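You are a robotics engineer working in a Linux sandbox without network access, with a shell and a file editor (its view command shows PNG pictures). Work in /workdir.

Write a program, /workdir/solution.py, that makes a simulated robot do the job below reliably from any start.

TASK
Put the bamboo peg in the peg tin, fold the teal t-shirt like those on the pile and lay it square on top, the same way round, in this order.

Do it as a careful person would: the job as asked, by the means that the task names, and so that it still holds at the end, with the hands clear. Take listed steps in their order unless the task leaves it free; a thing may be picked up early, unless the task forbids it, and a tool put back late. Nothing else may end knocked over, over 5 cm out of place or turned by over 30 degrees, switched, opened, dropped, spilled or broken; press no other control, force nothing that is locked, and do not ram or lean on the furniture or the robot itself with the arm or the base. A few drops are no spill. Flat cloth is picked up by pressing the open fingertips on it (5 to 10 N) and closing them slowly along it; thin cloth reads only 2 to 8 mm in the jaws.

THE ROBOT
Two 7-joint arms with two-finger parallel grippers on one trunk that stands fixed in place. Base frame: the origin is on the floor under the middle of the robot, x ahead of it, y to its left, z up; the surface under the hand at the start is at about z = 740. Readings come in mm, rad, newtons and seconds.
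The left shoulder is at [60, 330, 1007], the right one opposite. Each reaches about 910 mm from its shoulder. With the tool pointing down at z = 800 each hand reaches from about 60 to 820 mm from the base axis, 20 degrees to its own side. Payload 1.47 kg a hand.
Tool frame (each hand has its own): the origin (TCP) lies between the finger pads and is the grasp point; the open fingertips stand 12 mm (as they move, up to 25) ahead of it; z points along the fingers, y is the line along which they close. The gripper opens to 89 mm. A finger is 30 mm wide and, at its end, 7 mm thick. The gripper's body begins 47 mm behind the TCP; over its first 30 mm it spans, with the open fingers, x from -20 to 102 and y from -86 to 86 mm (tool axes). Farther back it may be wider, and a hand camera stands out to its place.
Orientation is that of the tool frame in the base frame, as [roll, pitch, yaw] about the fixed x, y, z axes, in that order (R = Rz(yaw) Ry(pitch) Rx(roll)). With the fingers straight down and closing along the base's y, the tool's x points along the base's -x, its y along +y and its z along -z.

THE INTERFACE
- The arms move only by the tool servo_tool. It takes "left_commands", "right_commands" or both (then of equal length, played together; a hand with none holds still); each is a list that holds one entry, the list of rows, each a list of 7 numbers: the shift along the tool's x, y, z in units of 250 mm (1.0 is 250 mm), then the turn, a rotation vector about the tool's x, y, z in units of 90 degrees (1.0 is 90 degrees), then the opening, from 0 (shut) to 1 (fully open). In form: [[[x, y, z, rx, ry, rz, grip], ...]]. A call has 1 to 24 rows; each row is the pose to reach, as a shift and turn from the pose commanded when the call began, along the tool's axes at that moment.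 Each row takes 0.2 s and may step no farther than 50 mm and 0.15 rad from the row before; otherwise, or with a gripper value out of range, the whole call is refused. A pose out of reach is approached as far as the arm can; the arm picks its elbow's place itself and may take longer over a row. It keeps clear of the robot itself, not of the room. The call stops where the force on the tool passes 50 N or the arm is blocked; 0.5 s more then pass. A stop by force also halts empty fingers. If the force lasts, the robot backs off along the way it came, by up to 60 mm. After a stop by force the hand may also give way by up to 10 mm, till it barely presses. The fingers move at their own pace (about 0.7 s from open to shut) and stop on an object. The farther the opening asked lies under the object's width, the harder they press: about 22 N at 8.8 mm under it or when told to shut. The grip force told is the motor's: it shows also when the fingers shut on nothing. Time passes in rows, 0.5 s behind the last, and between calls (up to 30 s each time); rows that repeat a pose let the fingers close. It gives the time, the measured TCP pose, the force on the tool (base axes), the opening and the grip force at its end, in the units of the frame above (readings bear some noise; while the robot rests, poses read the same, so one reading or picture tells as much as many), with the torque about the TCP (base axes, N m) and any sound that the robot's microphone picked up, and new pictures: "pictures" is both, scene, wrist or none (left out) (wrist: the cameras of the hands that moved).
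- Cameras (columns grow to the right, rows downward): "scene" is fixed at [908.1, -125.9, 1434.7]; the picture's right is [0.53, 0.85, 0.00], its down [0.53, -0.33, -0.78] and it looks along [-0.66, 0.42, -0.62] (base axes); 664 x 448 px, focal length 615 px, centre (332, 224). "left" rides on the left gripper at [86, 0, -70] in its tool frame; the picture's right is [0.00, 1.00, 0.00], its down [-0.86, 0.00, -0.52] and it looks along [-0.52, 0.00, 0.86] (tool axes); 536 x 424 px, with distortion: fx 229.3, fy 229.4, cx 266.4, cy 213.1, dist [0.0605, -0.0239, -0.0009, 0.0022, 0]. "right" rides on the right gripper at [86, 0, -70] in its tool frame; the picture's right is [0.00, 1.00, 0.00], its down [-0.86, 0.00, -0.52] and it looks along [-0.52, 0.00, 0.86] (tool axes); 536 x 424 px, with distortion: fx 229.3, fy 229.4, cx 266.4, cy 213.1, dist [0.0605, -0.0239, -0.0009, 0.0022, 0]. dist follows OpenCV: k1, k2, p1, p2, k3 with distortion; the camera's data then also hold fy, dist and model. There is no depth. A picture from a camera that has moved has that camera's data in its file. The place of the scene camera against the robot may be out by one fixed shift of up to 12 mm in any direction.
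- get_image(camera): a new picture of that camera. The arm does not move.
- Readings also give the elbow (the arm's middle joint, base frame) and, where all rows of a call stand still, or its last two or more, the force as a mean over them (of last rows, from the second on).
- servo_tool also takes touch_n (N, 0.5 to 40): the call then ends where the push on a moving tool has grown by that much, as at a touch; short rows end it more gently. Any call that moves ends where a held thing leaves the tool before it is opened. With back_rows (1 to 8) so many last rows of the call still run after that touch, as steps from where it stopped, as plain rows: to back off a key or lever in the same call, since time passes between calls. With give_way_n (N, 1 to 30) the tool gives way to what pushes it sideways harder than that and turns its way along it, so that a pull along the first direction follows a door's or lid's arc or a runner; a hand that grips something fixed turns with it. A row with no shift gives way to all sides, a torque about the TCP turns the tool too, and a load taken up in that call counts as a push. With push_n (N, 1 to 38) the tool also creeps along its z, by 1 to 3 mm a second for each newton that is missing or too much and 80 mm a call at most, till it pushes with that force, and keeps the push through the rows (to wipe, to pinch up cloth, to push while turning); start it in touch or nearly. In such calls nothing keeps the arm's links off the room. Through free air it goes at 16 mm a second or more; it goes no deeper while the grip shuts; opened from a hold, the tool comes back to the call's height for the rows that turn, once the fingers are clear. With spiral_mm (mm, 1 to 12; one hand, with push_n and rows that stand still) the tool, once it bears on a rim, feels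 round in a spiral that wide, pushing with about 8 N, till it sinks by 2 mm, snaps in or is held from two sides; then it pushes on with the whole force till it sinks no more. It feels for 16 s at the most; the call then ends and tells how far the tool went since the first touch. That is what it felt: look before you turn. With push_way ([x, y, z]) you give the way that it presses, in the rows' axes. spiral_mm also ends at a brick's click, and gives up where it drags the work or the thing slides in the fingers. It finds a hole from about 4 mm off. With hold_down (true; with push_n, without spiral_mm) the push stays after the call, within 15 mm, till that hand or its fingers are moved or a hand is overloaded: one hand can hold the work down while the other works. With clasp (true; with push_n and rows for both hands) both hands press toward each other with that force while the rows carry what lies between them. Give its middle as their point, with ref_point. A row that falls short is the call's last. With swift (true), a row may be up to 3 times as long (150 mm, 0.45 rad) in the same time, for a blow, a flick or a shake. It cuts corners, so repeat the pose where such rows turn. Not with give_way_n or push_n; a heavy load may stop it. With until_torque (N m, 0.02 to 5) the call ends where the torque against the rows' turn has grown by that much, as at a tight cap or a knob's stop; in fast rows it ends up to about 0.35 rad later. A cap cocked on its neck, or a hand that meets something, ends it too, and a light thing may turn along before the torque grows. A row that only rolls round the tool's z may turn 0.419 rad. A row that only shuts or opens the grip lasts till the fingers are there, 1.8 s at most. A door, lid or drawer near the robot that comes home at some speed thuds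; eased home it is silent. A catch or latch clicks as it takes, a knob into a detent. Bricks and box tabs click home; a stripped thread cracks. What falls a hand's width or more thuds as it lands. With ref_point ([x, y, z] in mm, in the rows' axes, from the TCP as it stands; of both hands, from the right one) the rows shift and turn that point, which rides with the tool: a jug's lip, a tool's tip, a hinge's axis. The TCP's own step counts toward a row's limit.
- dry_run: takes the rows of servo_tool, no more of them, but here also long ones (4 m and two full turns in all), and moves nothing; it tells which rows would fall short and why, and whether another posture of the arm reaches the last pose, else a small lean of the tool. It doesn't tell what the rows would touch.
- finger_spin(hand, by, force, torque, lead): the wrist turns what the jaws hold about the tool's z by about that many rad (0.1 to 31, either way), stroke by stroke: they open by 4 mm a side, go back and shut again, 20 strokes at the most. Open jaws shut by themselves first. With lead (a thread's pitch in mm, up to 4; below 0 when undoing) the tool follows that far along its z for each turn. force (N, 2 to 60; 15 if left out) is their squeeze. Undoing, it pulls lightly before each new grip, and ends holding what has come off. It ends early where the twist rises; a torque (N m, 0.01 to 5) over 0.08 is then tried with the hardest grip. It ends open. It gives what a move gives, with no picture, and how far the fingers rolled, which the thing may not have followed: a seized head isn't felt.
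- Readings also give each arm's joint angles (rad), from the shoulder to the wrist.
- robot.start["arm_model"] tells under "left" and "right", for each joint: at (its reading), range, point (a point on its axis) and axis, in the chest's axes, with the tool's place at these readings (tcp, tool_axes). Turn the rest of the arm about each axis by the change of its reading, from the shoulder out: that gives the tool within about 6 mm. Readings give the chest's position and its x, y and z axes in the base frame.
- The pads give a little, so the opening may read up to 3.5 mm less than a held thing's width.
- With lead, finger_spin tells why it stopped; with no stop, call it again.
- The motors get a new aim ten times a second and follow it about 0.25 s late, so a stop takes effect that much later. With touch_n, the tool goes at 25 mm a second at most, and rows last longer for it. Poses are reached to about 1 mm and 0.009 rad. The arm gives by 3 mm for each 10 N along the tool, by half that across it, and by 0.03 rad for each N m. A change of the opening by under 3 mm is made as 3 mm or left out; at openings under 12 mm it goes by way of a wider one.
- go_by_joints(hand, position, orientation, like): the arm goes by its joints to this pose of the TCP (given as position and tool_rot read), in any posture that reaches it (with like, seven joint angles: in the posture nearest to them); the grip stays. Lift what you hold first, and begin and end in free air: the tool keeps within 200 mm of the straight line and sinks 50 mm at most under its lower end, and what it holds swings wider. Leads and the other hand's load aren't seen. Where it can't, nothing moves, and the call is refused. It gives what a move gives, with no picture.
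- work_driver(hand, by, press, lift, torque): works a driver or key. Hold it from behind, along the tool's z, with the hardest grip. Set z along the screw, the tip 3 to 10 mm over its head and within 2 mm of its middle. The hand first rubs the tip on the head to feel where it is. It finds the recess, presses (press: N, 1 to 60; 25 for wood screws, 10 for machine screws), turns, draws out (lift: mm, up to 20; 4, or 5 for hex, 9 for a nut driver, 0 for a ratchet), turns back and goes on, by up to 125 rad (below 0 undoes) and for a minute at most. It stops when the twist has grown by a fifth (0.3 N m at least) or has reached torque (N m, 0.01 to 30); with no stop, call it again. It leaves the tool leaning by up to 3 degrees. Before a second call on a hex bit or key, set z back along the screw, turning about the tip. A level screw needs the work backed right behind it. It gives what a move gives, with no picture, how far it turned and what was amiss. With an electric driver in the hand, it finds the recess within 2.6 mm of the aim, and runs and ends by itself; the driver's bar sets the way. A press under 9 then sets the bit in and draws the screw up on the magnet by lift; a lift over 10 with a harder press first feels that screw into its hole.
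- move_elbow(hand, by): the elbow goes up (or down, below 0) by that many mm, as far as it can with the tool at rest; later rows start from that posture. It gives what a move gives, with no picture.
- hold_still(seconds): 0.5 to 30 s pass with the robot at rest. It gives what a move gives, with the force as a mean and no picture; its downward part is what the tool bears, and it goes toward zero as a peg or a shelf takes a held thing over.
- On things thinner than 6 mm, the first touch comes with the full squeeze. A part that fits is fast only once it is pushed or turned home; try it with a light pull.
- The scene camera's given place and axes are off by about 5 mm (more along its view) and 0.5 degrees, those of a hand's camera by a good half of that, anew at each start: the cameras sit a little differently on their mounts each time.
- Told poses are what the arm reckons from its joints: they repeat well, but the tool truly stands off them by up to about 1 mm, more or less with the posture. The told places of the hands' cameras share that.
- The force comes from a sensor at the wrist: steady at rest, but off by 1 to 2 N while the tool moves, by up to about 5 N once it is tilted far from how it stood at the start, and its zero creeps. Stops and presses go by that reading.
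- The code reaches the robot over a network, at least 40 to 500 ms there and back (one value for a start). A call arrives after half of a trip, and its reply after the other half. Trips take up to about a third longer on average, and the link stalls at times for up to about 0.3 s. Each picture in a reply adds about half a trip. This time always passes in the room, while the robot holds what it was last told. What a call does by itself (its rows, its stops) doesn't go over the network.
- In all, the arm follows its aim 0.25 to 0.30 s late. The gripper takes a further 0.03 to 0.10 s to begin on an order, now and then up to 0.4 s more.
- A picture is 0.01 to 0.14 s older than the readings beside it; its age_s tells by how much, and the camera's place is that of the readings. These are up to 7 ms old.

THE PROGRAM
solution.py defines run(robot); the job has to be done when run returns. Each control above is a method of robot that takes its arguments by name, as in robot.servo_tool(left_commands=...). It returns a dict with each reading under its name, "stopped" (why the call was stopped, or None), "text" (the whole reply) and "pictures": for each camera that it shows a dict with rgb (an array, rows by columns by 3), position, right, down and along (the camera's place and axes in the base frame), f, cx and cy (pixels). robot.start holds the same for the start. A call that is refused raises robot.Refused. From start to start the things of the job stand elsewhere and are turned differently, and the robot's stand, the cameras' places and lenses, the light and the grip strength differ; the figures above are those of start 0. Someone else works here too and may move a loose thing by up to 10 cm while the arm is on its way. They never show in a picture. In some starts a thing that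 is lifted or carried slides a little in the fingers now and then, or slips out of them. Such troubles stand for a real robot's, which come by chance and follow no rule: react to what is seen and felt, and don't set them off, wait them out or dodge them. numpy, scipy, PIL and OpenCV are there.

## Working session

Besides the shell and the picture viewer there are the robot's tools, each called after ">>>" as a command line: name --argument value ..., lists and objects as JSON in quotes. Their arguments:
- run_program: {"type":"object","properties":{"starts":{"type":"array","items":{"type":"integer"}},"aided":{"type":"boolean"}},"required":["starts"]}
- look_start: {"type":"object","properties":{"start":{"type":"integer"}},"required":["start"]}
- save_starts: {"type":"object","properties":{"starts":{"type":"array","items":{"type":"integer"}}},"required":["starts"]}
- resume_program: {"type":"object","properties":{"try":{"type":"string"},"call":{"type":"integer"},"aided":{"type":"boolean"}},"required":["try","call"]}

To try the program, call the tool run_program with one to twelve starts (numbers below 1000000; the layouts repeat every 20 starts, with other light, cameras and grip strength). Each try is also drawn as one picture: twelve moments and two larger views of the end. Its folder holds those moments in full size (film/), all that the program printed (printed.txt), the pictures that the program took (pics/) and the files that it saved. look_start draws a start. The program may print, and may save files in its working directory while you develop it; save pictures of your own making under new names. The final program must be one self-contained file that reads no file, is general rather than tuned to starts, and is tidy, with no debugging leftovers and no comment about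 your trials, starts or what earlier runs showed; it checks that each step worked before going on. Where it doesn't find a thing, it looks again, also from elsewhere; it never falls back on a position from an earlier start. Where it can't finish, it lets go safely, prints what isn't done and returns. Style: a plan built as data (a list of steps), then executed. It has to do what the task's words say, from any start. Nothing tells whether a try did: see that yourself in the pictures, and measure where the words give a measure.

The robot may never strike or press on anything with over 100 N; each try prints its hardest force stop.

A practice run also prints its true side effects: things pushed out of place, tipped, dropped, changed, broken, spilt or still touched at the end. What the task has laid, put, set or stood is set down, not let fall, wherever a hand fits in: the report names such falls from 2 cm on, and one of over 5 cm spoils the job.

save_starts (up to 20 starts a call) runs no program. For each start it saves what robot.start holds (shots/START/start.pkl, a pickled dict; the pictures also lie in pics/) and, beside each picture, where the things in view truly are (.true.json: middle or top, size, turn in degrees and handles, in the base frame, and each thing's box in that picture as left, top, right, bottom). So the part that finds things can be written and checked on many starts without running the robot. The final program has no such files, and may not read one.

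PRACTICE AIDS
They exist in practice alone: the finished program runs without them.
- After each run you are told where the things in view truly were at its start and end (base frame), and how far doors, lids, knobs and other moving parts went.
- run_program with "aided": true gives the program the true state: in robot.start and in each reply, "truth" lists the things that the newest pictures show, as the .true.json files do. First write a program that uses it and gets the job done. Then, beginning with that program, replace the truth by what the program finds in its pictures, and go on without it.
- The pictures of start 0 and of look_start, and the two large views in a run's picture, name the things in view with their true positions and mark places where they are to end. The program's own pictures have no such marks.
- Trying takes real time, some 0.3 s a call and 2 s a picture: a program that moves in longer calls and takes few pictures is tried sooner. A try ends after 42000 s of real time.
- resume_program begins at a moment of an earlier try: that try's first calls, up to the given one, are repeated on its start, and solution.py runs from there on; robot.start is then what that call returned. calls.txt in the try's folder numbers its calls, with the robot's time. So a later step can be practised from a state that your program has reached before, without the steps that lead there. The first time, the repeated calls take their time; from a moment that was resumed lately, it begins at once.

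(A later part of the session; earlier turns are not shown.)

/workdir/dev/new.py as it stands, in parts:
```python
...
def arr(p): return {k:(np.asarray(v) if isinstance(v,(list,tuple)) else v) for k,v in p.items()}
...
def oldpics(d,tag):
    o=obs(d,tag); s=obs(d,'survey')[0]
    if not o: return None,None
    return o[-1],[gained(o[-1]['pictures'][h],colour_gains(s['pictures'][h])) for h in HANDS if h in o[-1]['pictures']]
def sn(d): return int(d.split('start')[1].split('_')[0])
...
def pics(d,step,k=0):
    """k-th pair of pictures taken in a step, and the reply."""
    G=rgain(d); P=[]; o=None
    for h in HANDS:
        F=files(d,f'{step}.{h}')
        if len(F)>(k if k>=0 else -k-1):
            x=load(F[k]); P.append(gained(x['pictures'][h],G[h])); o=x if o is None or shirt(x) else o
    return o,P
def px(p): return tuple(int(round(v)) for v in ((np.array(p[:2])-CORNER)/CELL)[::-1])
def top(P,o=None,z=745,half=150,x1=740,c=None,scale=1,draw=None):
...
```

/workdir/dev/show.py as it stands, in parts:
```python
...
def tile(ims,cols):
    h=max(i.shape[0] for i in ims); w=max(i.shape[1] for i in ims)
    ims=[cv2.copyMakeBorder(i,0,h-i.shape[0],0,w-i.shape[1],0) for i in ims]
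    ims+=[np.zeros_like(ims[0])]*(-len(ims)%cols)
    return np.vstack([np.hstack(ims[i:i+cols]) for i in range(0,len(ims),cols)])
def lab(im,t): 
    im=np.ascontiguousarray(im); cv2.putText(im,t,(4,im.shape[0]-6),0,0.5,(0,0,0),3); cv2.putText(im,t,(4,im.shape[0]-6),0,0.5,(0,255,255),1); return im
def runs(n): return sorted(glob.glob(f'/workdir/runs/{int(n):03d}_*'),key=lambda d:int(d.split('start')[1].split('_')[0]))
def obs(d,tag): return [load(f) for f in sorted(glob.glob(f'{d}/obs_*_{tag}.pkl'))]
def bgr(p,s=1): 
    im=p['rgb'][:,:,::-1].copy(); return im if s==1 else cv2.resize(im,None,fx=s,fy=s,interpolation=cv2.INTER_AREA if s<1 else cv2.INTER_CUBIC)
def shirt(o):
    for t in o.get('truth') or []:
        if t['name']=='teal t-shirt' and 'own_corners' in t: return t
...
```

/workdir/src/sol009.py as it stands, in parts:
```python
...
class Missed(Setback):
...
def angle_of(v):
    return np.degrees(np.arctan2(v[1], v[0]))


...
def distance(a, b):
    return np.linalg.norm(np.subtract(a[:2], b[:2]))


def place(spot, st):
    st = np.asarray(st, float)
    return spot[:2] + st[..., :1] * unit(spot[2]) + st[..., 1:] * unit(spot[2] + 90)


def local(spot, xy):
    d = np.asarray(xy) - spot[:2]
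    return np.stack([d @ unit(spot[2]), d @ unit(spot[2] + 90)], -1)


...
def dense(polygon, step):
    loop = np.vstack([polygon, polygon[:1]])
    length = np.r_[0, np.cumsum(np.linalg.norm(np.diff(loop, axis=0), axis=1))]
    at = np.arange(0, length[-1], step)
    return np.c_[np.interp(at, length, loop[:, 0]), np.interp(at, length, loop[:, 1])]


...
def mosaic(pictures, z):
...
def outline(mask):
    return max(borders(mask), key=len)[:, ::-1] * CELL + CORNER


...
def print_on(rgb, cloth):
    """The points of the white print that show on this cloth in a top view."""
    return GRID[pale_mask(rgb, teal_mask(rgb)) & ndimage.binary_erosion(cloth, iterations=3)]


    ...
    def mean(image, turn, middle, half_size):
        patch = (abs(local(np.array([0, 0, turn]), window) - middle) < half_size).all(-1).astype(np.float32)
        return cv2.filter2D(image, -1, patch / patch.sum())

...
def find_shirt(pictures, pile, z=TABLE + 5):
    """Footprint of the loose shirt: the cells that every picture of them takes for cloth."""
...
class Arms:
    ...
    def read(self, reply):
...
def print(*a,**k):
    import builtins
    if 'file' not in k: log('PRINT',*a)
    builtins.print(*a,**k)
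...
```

View /workdir/v/a.jpg

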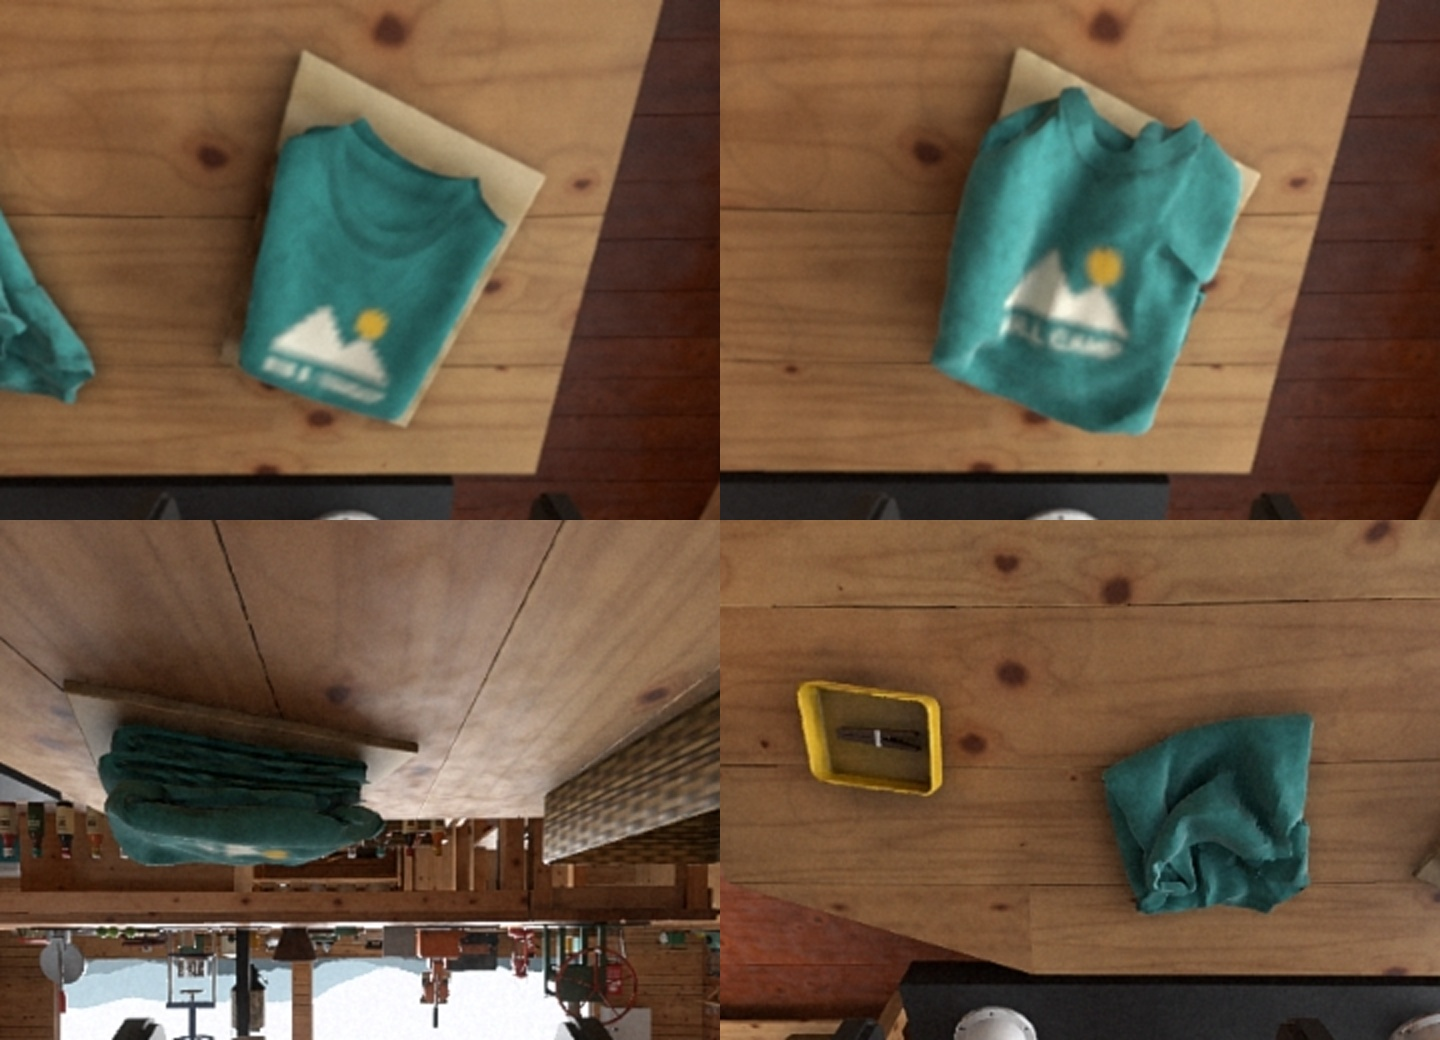

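View /workdir/runs/009_start316/film.png

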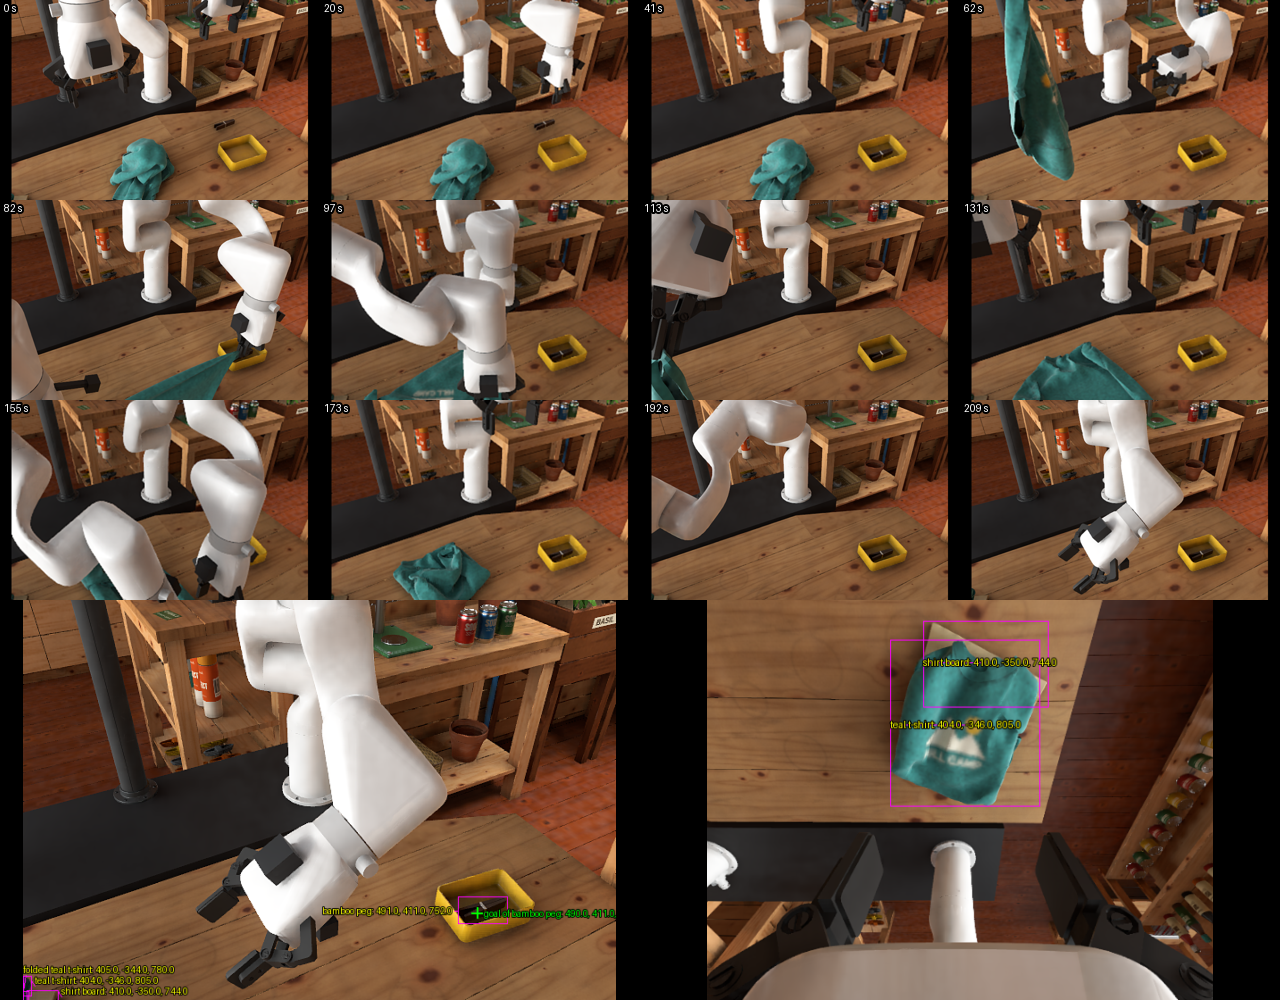

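```bash
cd /workdir; cat > /tmp/s.py <<'E'
exec(open('/workdir/dev/new.py').read())
ims=[]
for s in (120,121,126,128):
    d=f'/workdir/runs/007_start{s}'
    for tag in('shup','lay2','look2'):
        for o in obs(d,tag):
            t=shirt(o); print(s,tag,np.round(o['left_position']),np.round(o['right_position']),t and (np.array(t['own_corners']+[t['neck']]).astype(int).tolist(),t['top_z']))
            if tag=='shup': ims.append(lab(bgr(o['pictures']['scene'],0.7),str(s)))
            if tag=='lay2': ims+= [lab(bgr(o['pictures'][c],0.75),str(s)+c) for c in('left','right')]
cv2.imwrite('v/a.jpg',tile(ims,3))
E
python3 /tmp/s.py
```

```text
120 shup [ 686.  233. 1130.] [ 686.  -94. 1124.] ([[681, 251, 748], [710, -40, 745], [655, -48, 1069], [649, 268, 1059], [740, 84, 1062]], 1123.0)
120 lay2 [321. 234. 775.] [322. -95. 774.] ([[602, 257, 742], [663, -37, 742], [357, -52, 744], [363, 269, 741], [377, 81, 747]], 782.0)
120 look2 [ 491.  216. 1174.] [ 490.  -81. 1175.] ([[602, 257, 742], [663, -37, 742], [357, -51, 744], [364, 270, 741], [371, 82, 747]], 783.0)
121 shup [ 686.  147. 1138.] [ 687. -152. 1134.] ([[628, 164, 753], [692, -106, 742], [658, -166, 1038], [657, 197, 1049], [734, 8, 1101]], 1130.0)
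121 lay2 [315. 145. 774.] [ 313. -153.  776.] ([[582, 162, 742], [629, -78, 741], [385, -152, 752], [368, 171, 741], [349, 4, 758]], 790.0)
121 look2 [ 491.  146. 1175.] [ 491. -154. 1174.] ([[582, 162, 742], [629, -78, 741], [387, -153, 752], [367, 171, 741], [259, 0, 742]], 770.0)
126 shup [ 655.  232. 1130.] [ 655.  -96. 1129.] ([[669, 223, 742], [663, -56, 751], [672, -143, 1062], [635, 283, 1056], [703, 72, 1081]], 1125.0)
126 lay2 [292. 232. 774.] [293. -95. 774.] ([[645, 228, 742], [571, -54, 742], [326, -151, 752], [326, 302, 754], [336, 70, 747]], 786.0)
126 look2 [ 490.  217. 1175.] [ 492.  -83. 1173.] ([[645, 228, 742], [571, -54, 742], [330, -151, 752], [324, 302, 753], [330, 69, 748]], 789.0)
128 shup [ 675.  133. 1132.] [ 696. -189. 1127.] ([[641, 149, 752], [682, -151, 748], [681, -239, 1068], [649, 180, 1059], [728, -21, 1070]], 1124.0)
128 lay2 [312. 109. 771.] [ 334. -218.  774.] ([[614, 151, 741], [665, -159, 743], [373, -269, 749], [347, 127, 741], [369, -48, 746]], 779.0)
128 look2 [ 490.   90. 1175.] [ 490. -209. 1175.] ([[613, 162, 742], [638, -160, 748], [304, -112, 746], [316, 45, 748], [380, -39, 746]], 802.0)
```

View /workdir/v/a.jpg

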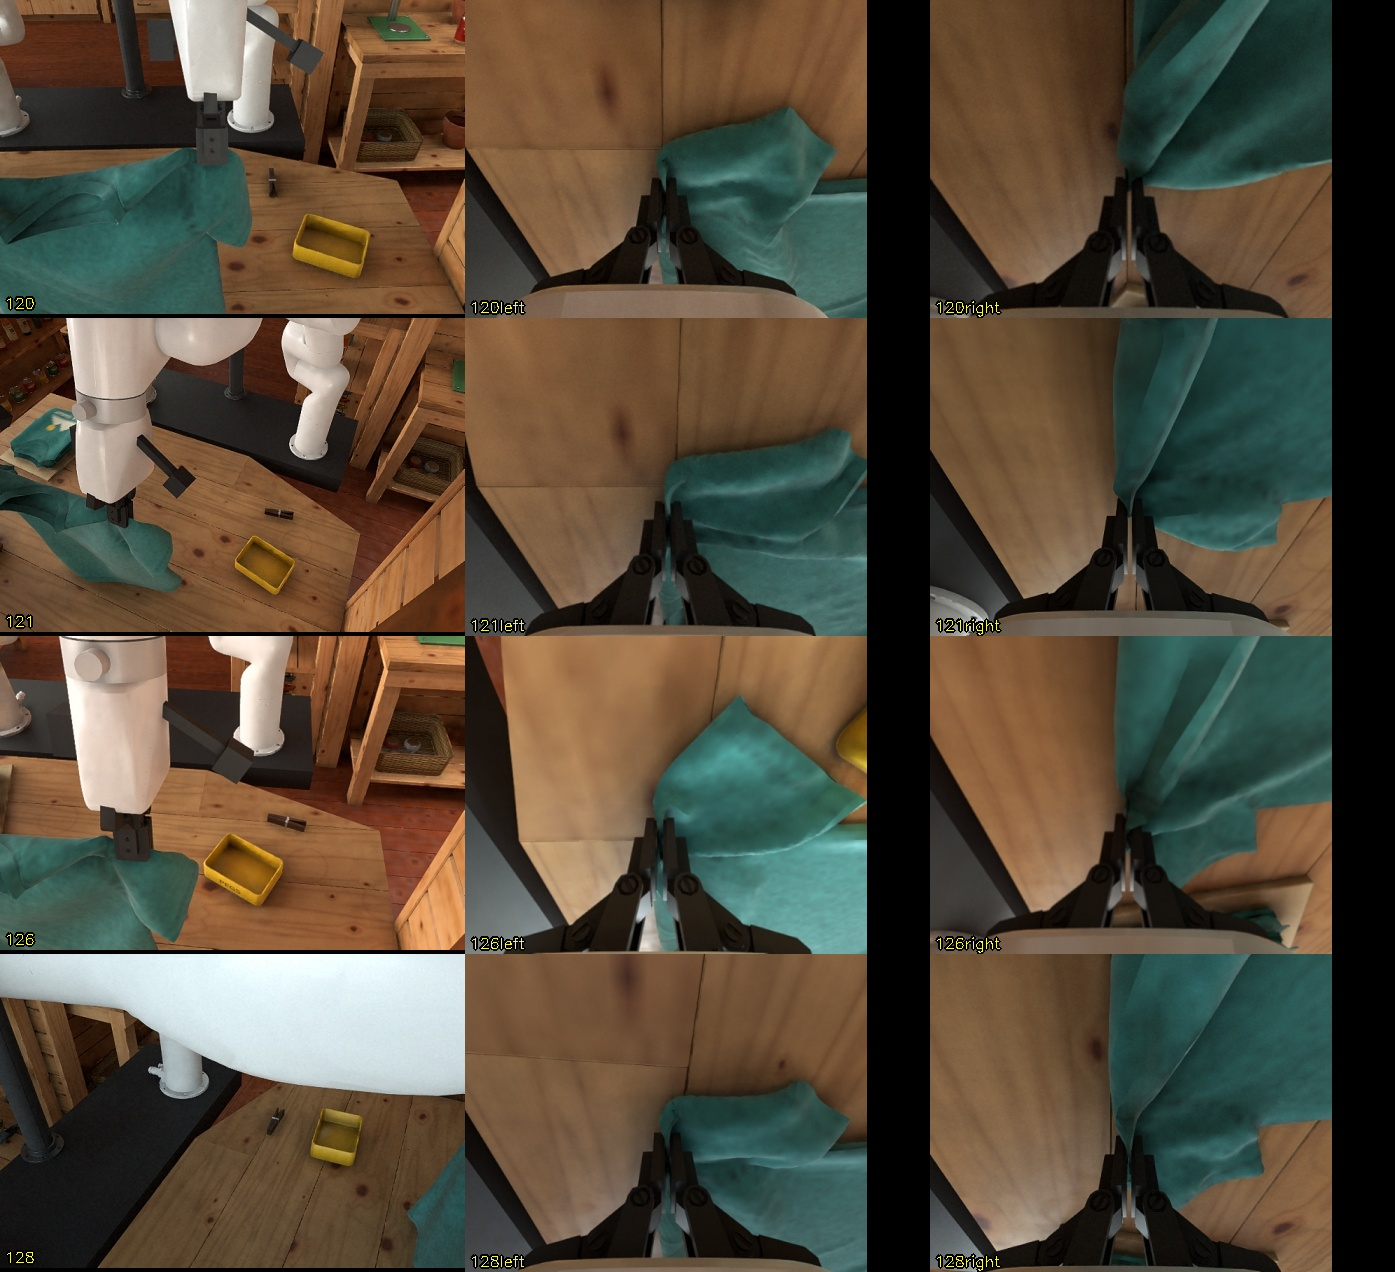

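```bash
cd /workdir; cat > dev/c1.py <<'E'
exec(open('/workdir/dev/new.py').read())
def find_collar(mask, white):
    """The outline of a footprint on both sides of its collar, each from the collar's end outward."""
    edge = dense(outline(mask), 2.0)
    hull = np.sort(cv2.convexHull(edge.astype(np.float32), returnPoints=False)[:, 0])
    found = []
    for first, last in zip(hull, np.roll(hull, -1)):
        loop = np.roll(edge, -first, axis=0)
        count = (last - first) % len(edge)
        chord = loop[count] - loop[0]
        spot = np.r_[loop[0] + chord / 2, angle_of(chord) + 90]
        spot[2] += 180 * (local(spot, edge.mean(0))[0] < 0)
        depth = local(spot, loop[:count + 1])[:, 0].max()
        if 60 < np.linalg.norm(chord) < 140 and depth > 4:
            found.append((distance(place(spot, (160, 0)), white.mean(0)) if len(white) else 999, np.linalg.norm(chord), depth, spot, loop[:0:-1], loop[count:]))
    return sorted(found, key=lambda f: f[0])
if __name__=='__main__':
    from layouts import L
    ims=[]
    S=[(d,)+pics(d,'find_side_seam') for d in runs(9)]+[(d,)+oldpics(d,'look1') for n in(7,8) for d in runs(n)]
    for d,o,P in S:
        if not P: continue
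        P=[arr(p) for p in P]
        m=find_shirt(P,L[sn(d)%20]['pile']); w=print_on(mosaic(P,745)[0],m); F=find_collar(m,w)
        print(sn(d),len(w),[(round(f[0]),round(f[1]),round(f[2]),f[3].round().tolist()) for f in F], local(F[0][3],w.mean(0)) if F and len(w) else '')
        def draw(im):
            if F:
                for side in F[0][4:]:
                    for k in(0,22,36,50): cv2.circle(im,px(side[k]),2,(0,255,255),-1)
        ims.append(lab(top(P,o,half=140,x1=680,draw=draw,scale=0.85),str(sn(d))))
    cv2.imwrite('v/a.jpg',tile(ims,6))
E
python3 dev/c1.py
```

```text
300 0 [(999, 97, 16, [326.0, 64.0, -5.0])] 
301 505 [(18, 106, 12, [590.0, -151.0, 157.0]), (27, 105, 5, [609.0, -48.0, 181.0])] [150.6 -15.5]
304 678 [(10, 103, 9, [455.0, -26.0, 147.0]), (21, 102, 6, [488.0, 71.0, 175.0])] [152.5  -7.3]
305 709 [(9, 107, 10, [592.0, -104.0, 153.0]), (28, 101, 5, [620.0, -5.0, 177.0]), (177, 111, 5, [334.0, 137.0, 4.0])] [156.9  -8.5]
309 740 [(16, 97, 12, [570.0, -63.0, 146.0]), (114, 67, 13, [413.0, -177.0, 111.0])] [153.6 -14.5]
315 650 [(19, 106, 11, [591.0, -159.0, 156.0])] [148.4 -14.7]
316 544 [(5, 100, 8, [596.0, -81.0, 150.0]), (13, 85, 5, [623.0, 6.0, 178.0])] [155.3  -1.2]
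317 784 [(4, 98, 8, [583.0, -97.0, 142.0]), (30, 107, 5, [627.0, -5.0, 166.0])] [161.4  -4.3]
320 697 [(6, 96, 12, [566.0, -81.0, 137.0]), (26, 109, 5, [615.0, 8.0, 163.0])] [162.2  -5.2]
120 739 [(17, 104, 12, [501.0, -92.0, 148.0]), (30, 110, 4, [537.0, 8.0, 171.0])] [154.9 -15.7]
121 764 [(12, 105, 11, [505.0, -173.0, 145.0]), (30, 111, 4, [547.0, -75.0, 169.0])] [157.5 -12.2]
122 777 [(10, 106, 10, [502.0, -80.0, 145.0]), (36, 108, 6, [544.0, 18.0, 168.0])] [156.7  -9.2]
123 705 [(32, 107, 10, [504.0, -123.0, 131.0]), (128, 109, 17, [326.0, -182.0, 98.0])] [132.6 -16.8]
124 0 [(999, 139, 8, [268.0, 274.0, 3.0])] 
125 810 [(14, 106, 12, [504.0, -138.0, 150.0]), (33, 114, 4, [539.0, -33.0, 173.0]), (117, 127, 5, [264.0, 55.0, 2.0])] [156.9 -13.7]
126 912 [(10, 107, 10, [502.0, -50.0, 146.0]), (39, 111, 5, [544.0, 50.0, 168.0])] [161.2  -9.7]
127 341 [(41, 105, 9, [487.0, -20.0, 144.0])] [129.6 -27.1]
128 755 [(9, 106, 11, [496.0, -217.0, 146.0]), (30, 105, 6, [536.0, -120.0, 170.0])] [161.9  -8.6]
129 504 [(26, 106, 11, [492.0, -76.0, 129.0])] [137.2 -13.4]
136 920 [(10, 103, 10, [495.0, -60.0, 145.0]), (32, 100, 5, [537.0, 36.0, 168.0])] [161.3  -9.6]
140 371 [(34, 111, 10, [496.0, -54.0, 128.0])] [137.2 -25.2]
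200 767 [(9, 97, 10, [524.0, -107.0, 139.0]), (25, 104, 6, [572.0, -17.0, 164.0]), (43, 122, 6, [433.0, -170.0, 113.0])] [166.5  -6.4]
201 736 [(14, 98, 10, [530.0, -141.0, 140.0])] [163.5 -13.1]
205 766 [(6, 107, 9, [541.0, -122.0, 146.0]), (35, 110, 5, [582.0, -22.0, 170.0])] [159.7  -5.9]
209 774 [(5, 104, 11, [544.0, -144.0, 149.0]), (188, 63, 4, [289.0, 129.0, -2.0])] [155.9  -2.9]
216 654 [(30, 102, 11, [547.0, 231.0, 234.0]), (39, 79, 6, [360.0, 273.0, -75.0])] [146.5 -26.5]
220 792 [(20, 105, 12, [529.0, -149.0, 146.0]), (30, 113, 5, [569.0, -48.0, 170.0])] [150.3 -17.9]
225 721 [(14, 89, 5, [554.0, 4.0, 168.0]), (15, 91, 13, [519.0, -79.0, 146.0])] [159.3  14.4]
229 733 [(9, 101, 10, [523.0, -128.0, 142.0]), (34, 103, 5, [570.0, -34.0, 164.0])] [160.   -9.5]
236 0 [(999, 117, 4, [561.0, 125.0, 191.0]), (999, 102, 11, [517.0, 224.0, 219.0])] 
240 717 [(30, 101, 10, [552.0, 229.0, 222.0]), (57, 102, 6, [402.0, 303.0, 257.0])] [148.5 -27.4]
245 626 [(24, 103, 13, [533.0, 226.0, 232.0])] [150.9 -22.5]
249 656 [(24, 105, 9, [537.0, 207.0, 218.0]), (38, 102, 4, [577.0, 112.0, 186.0]), (90, 114, 7, [380.0, 301.0, 249.0])] [145.8 -19.5]
```

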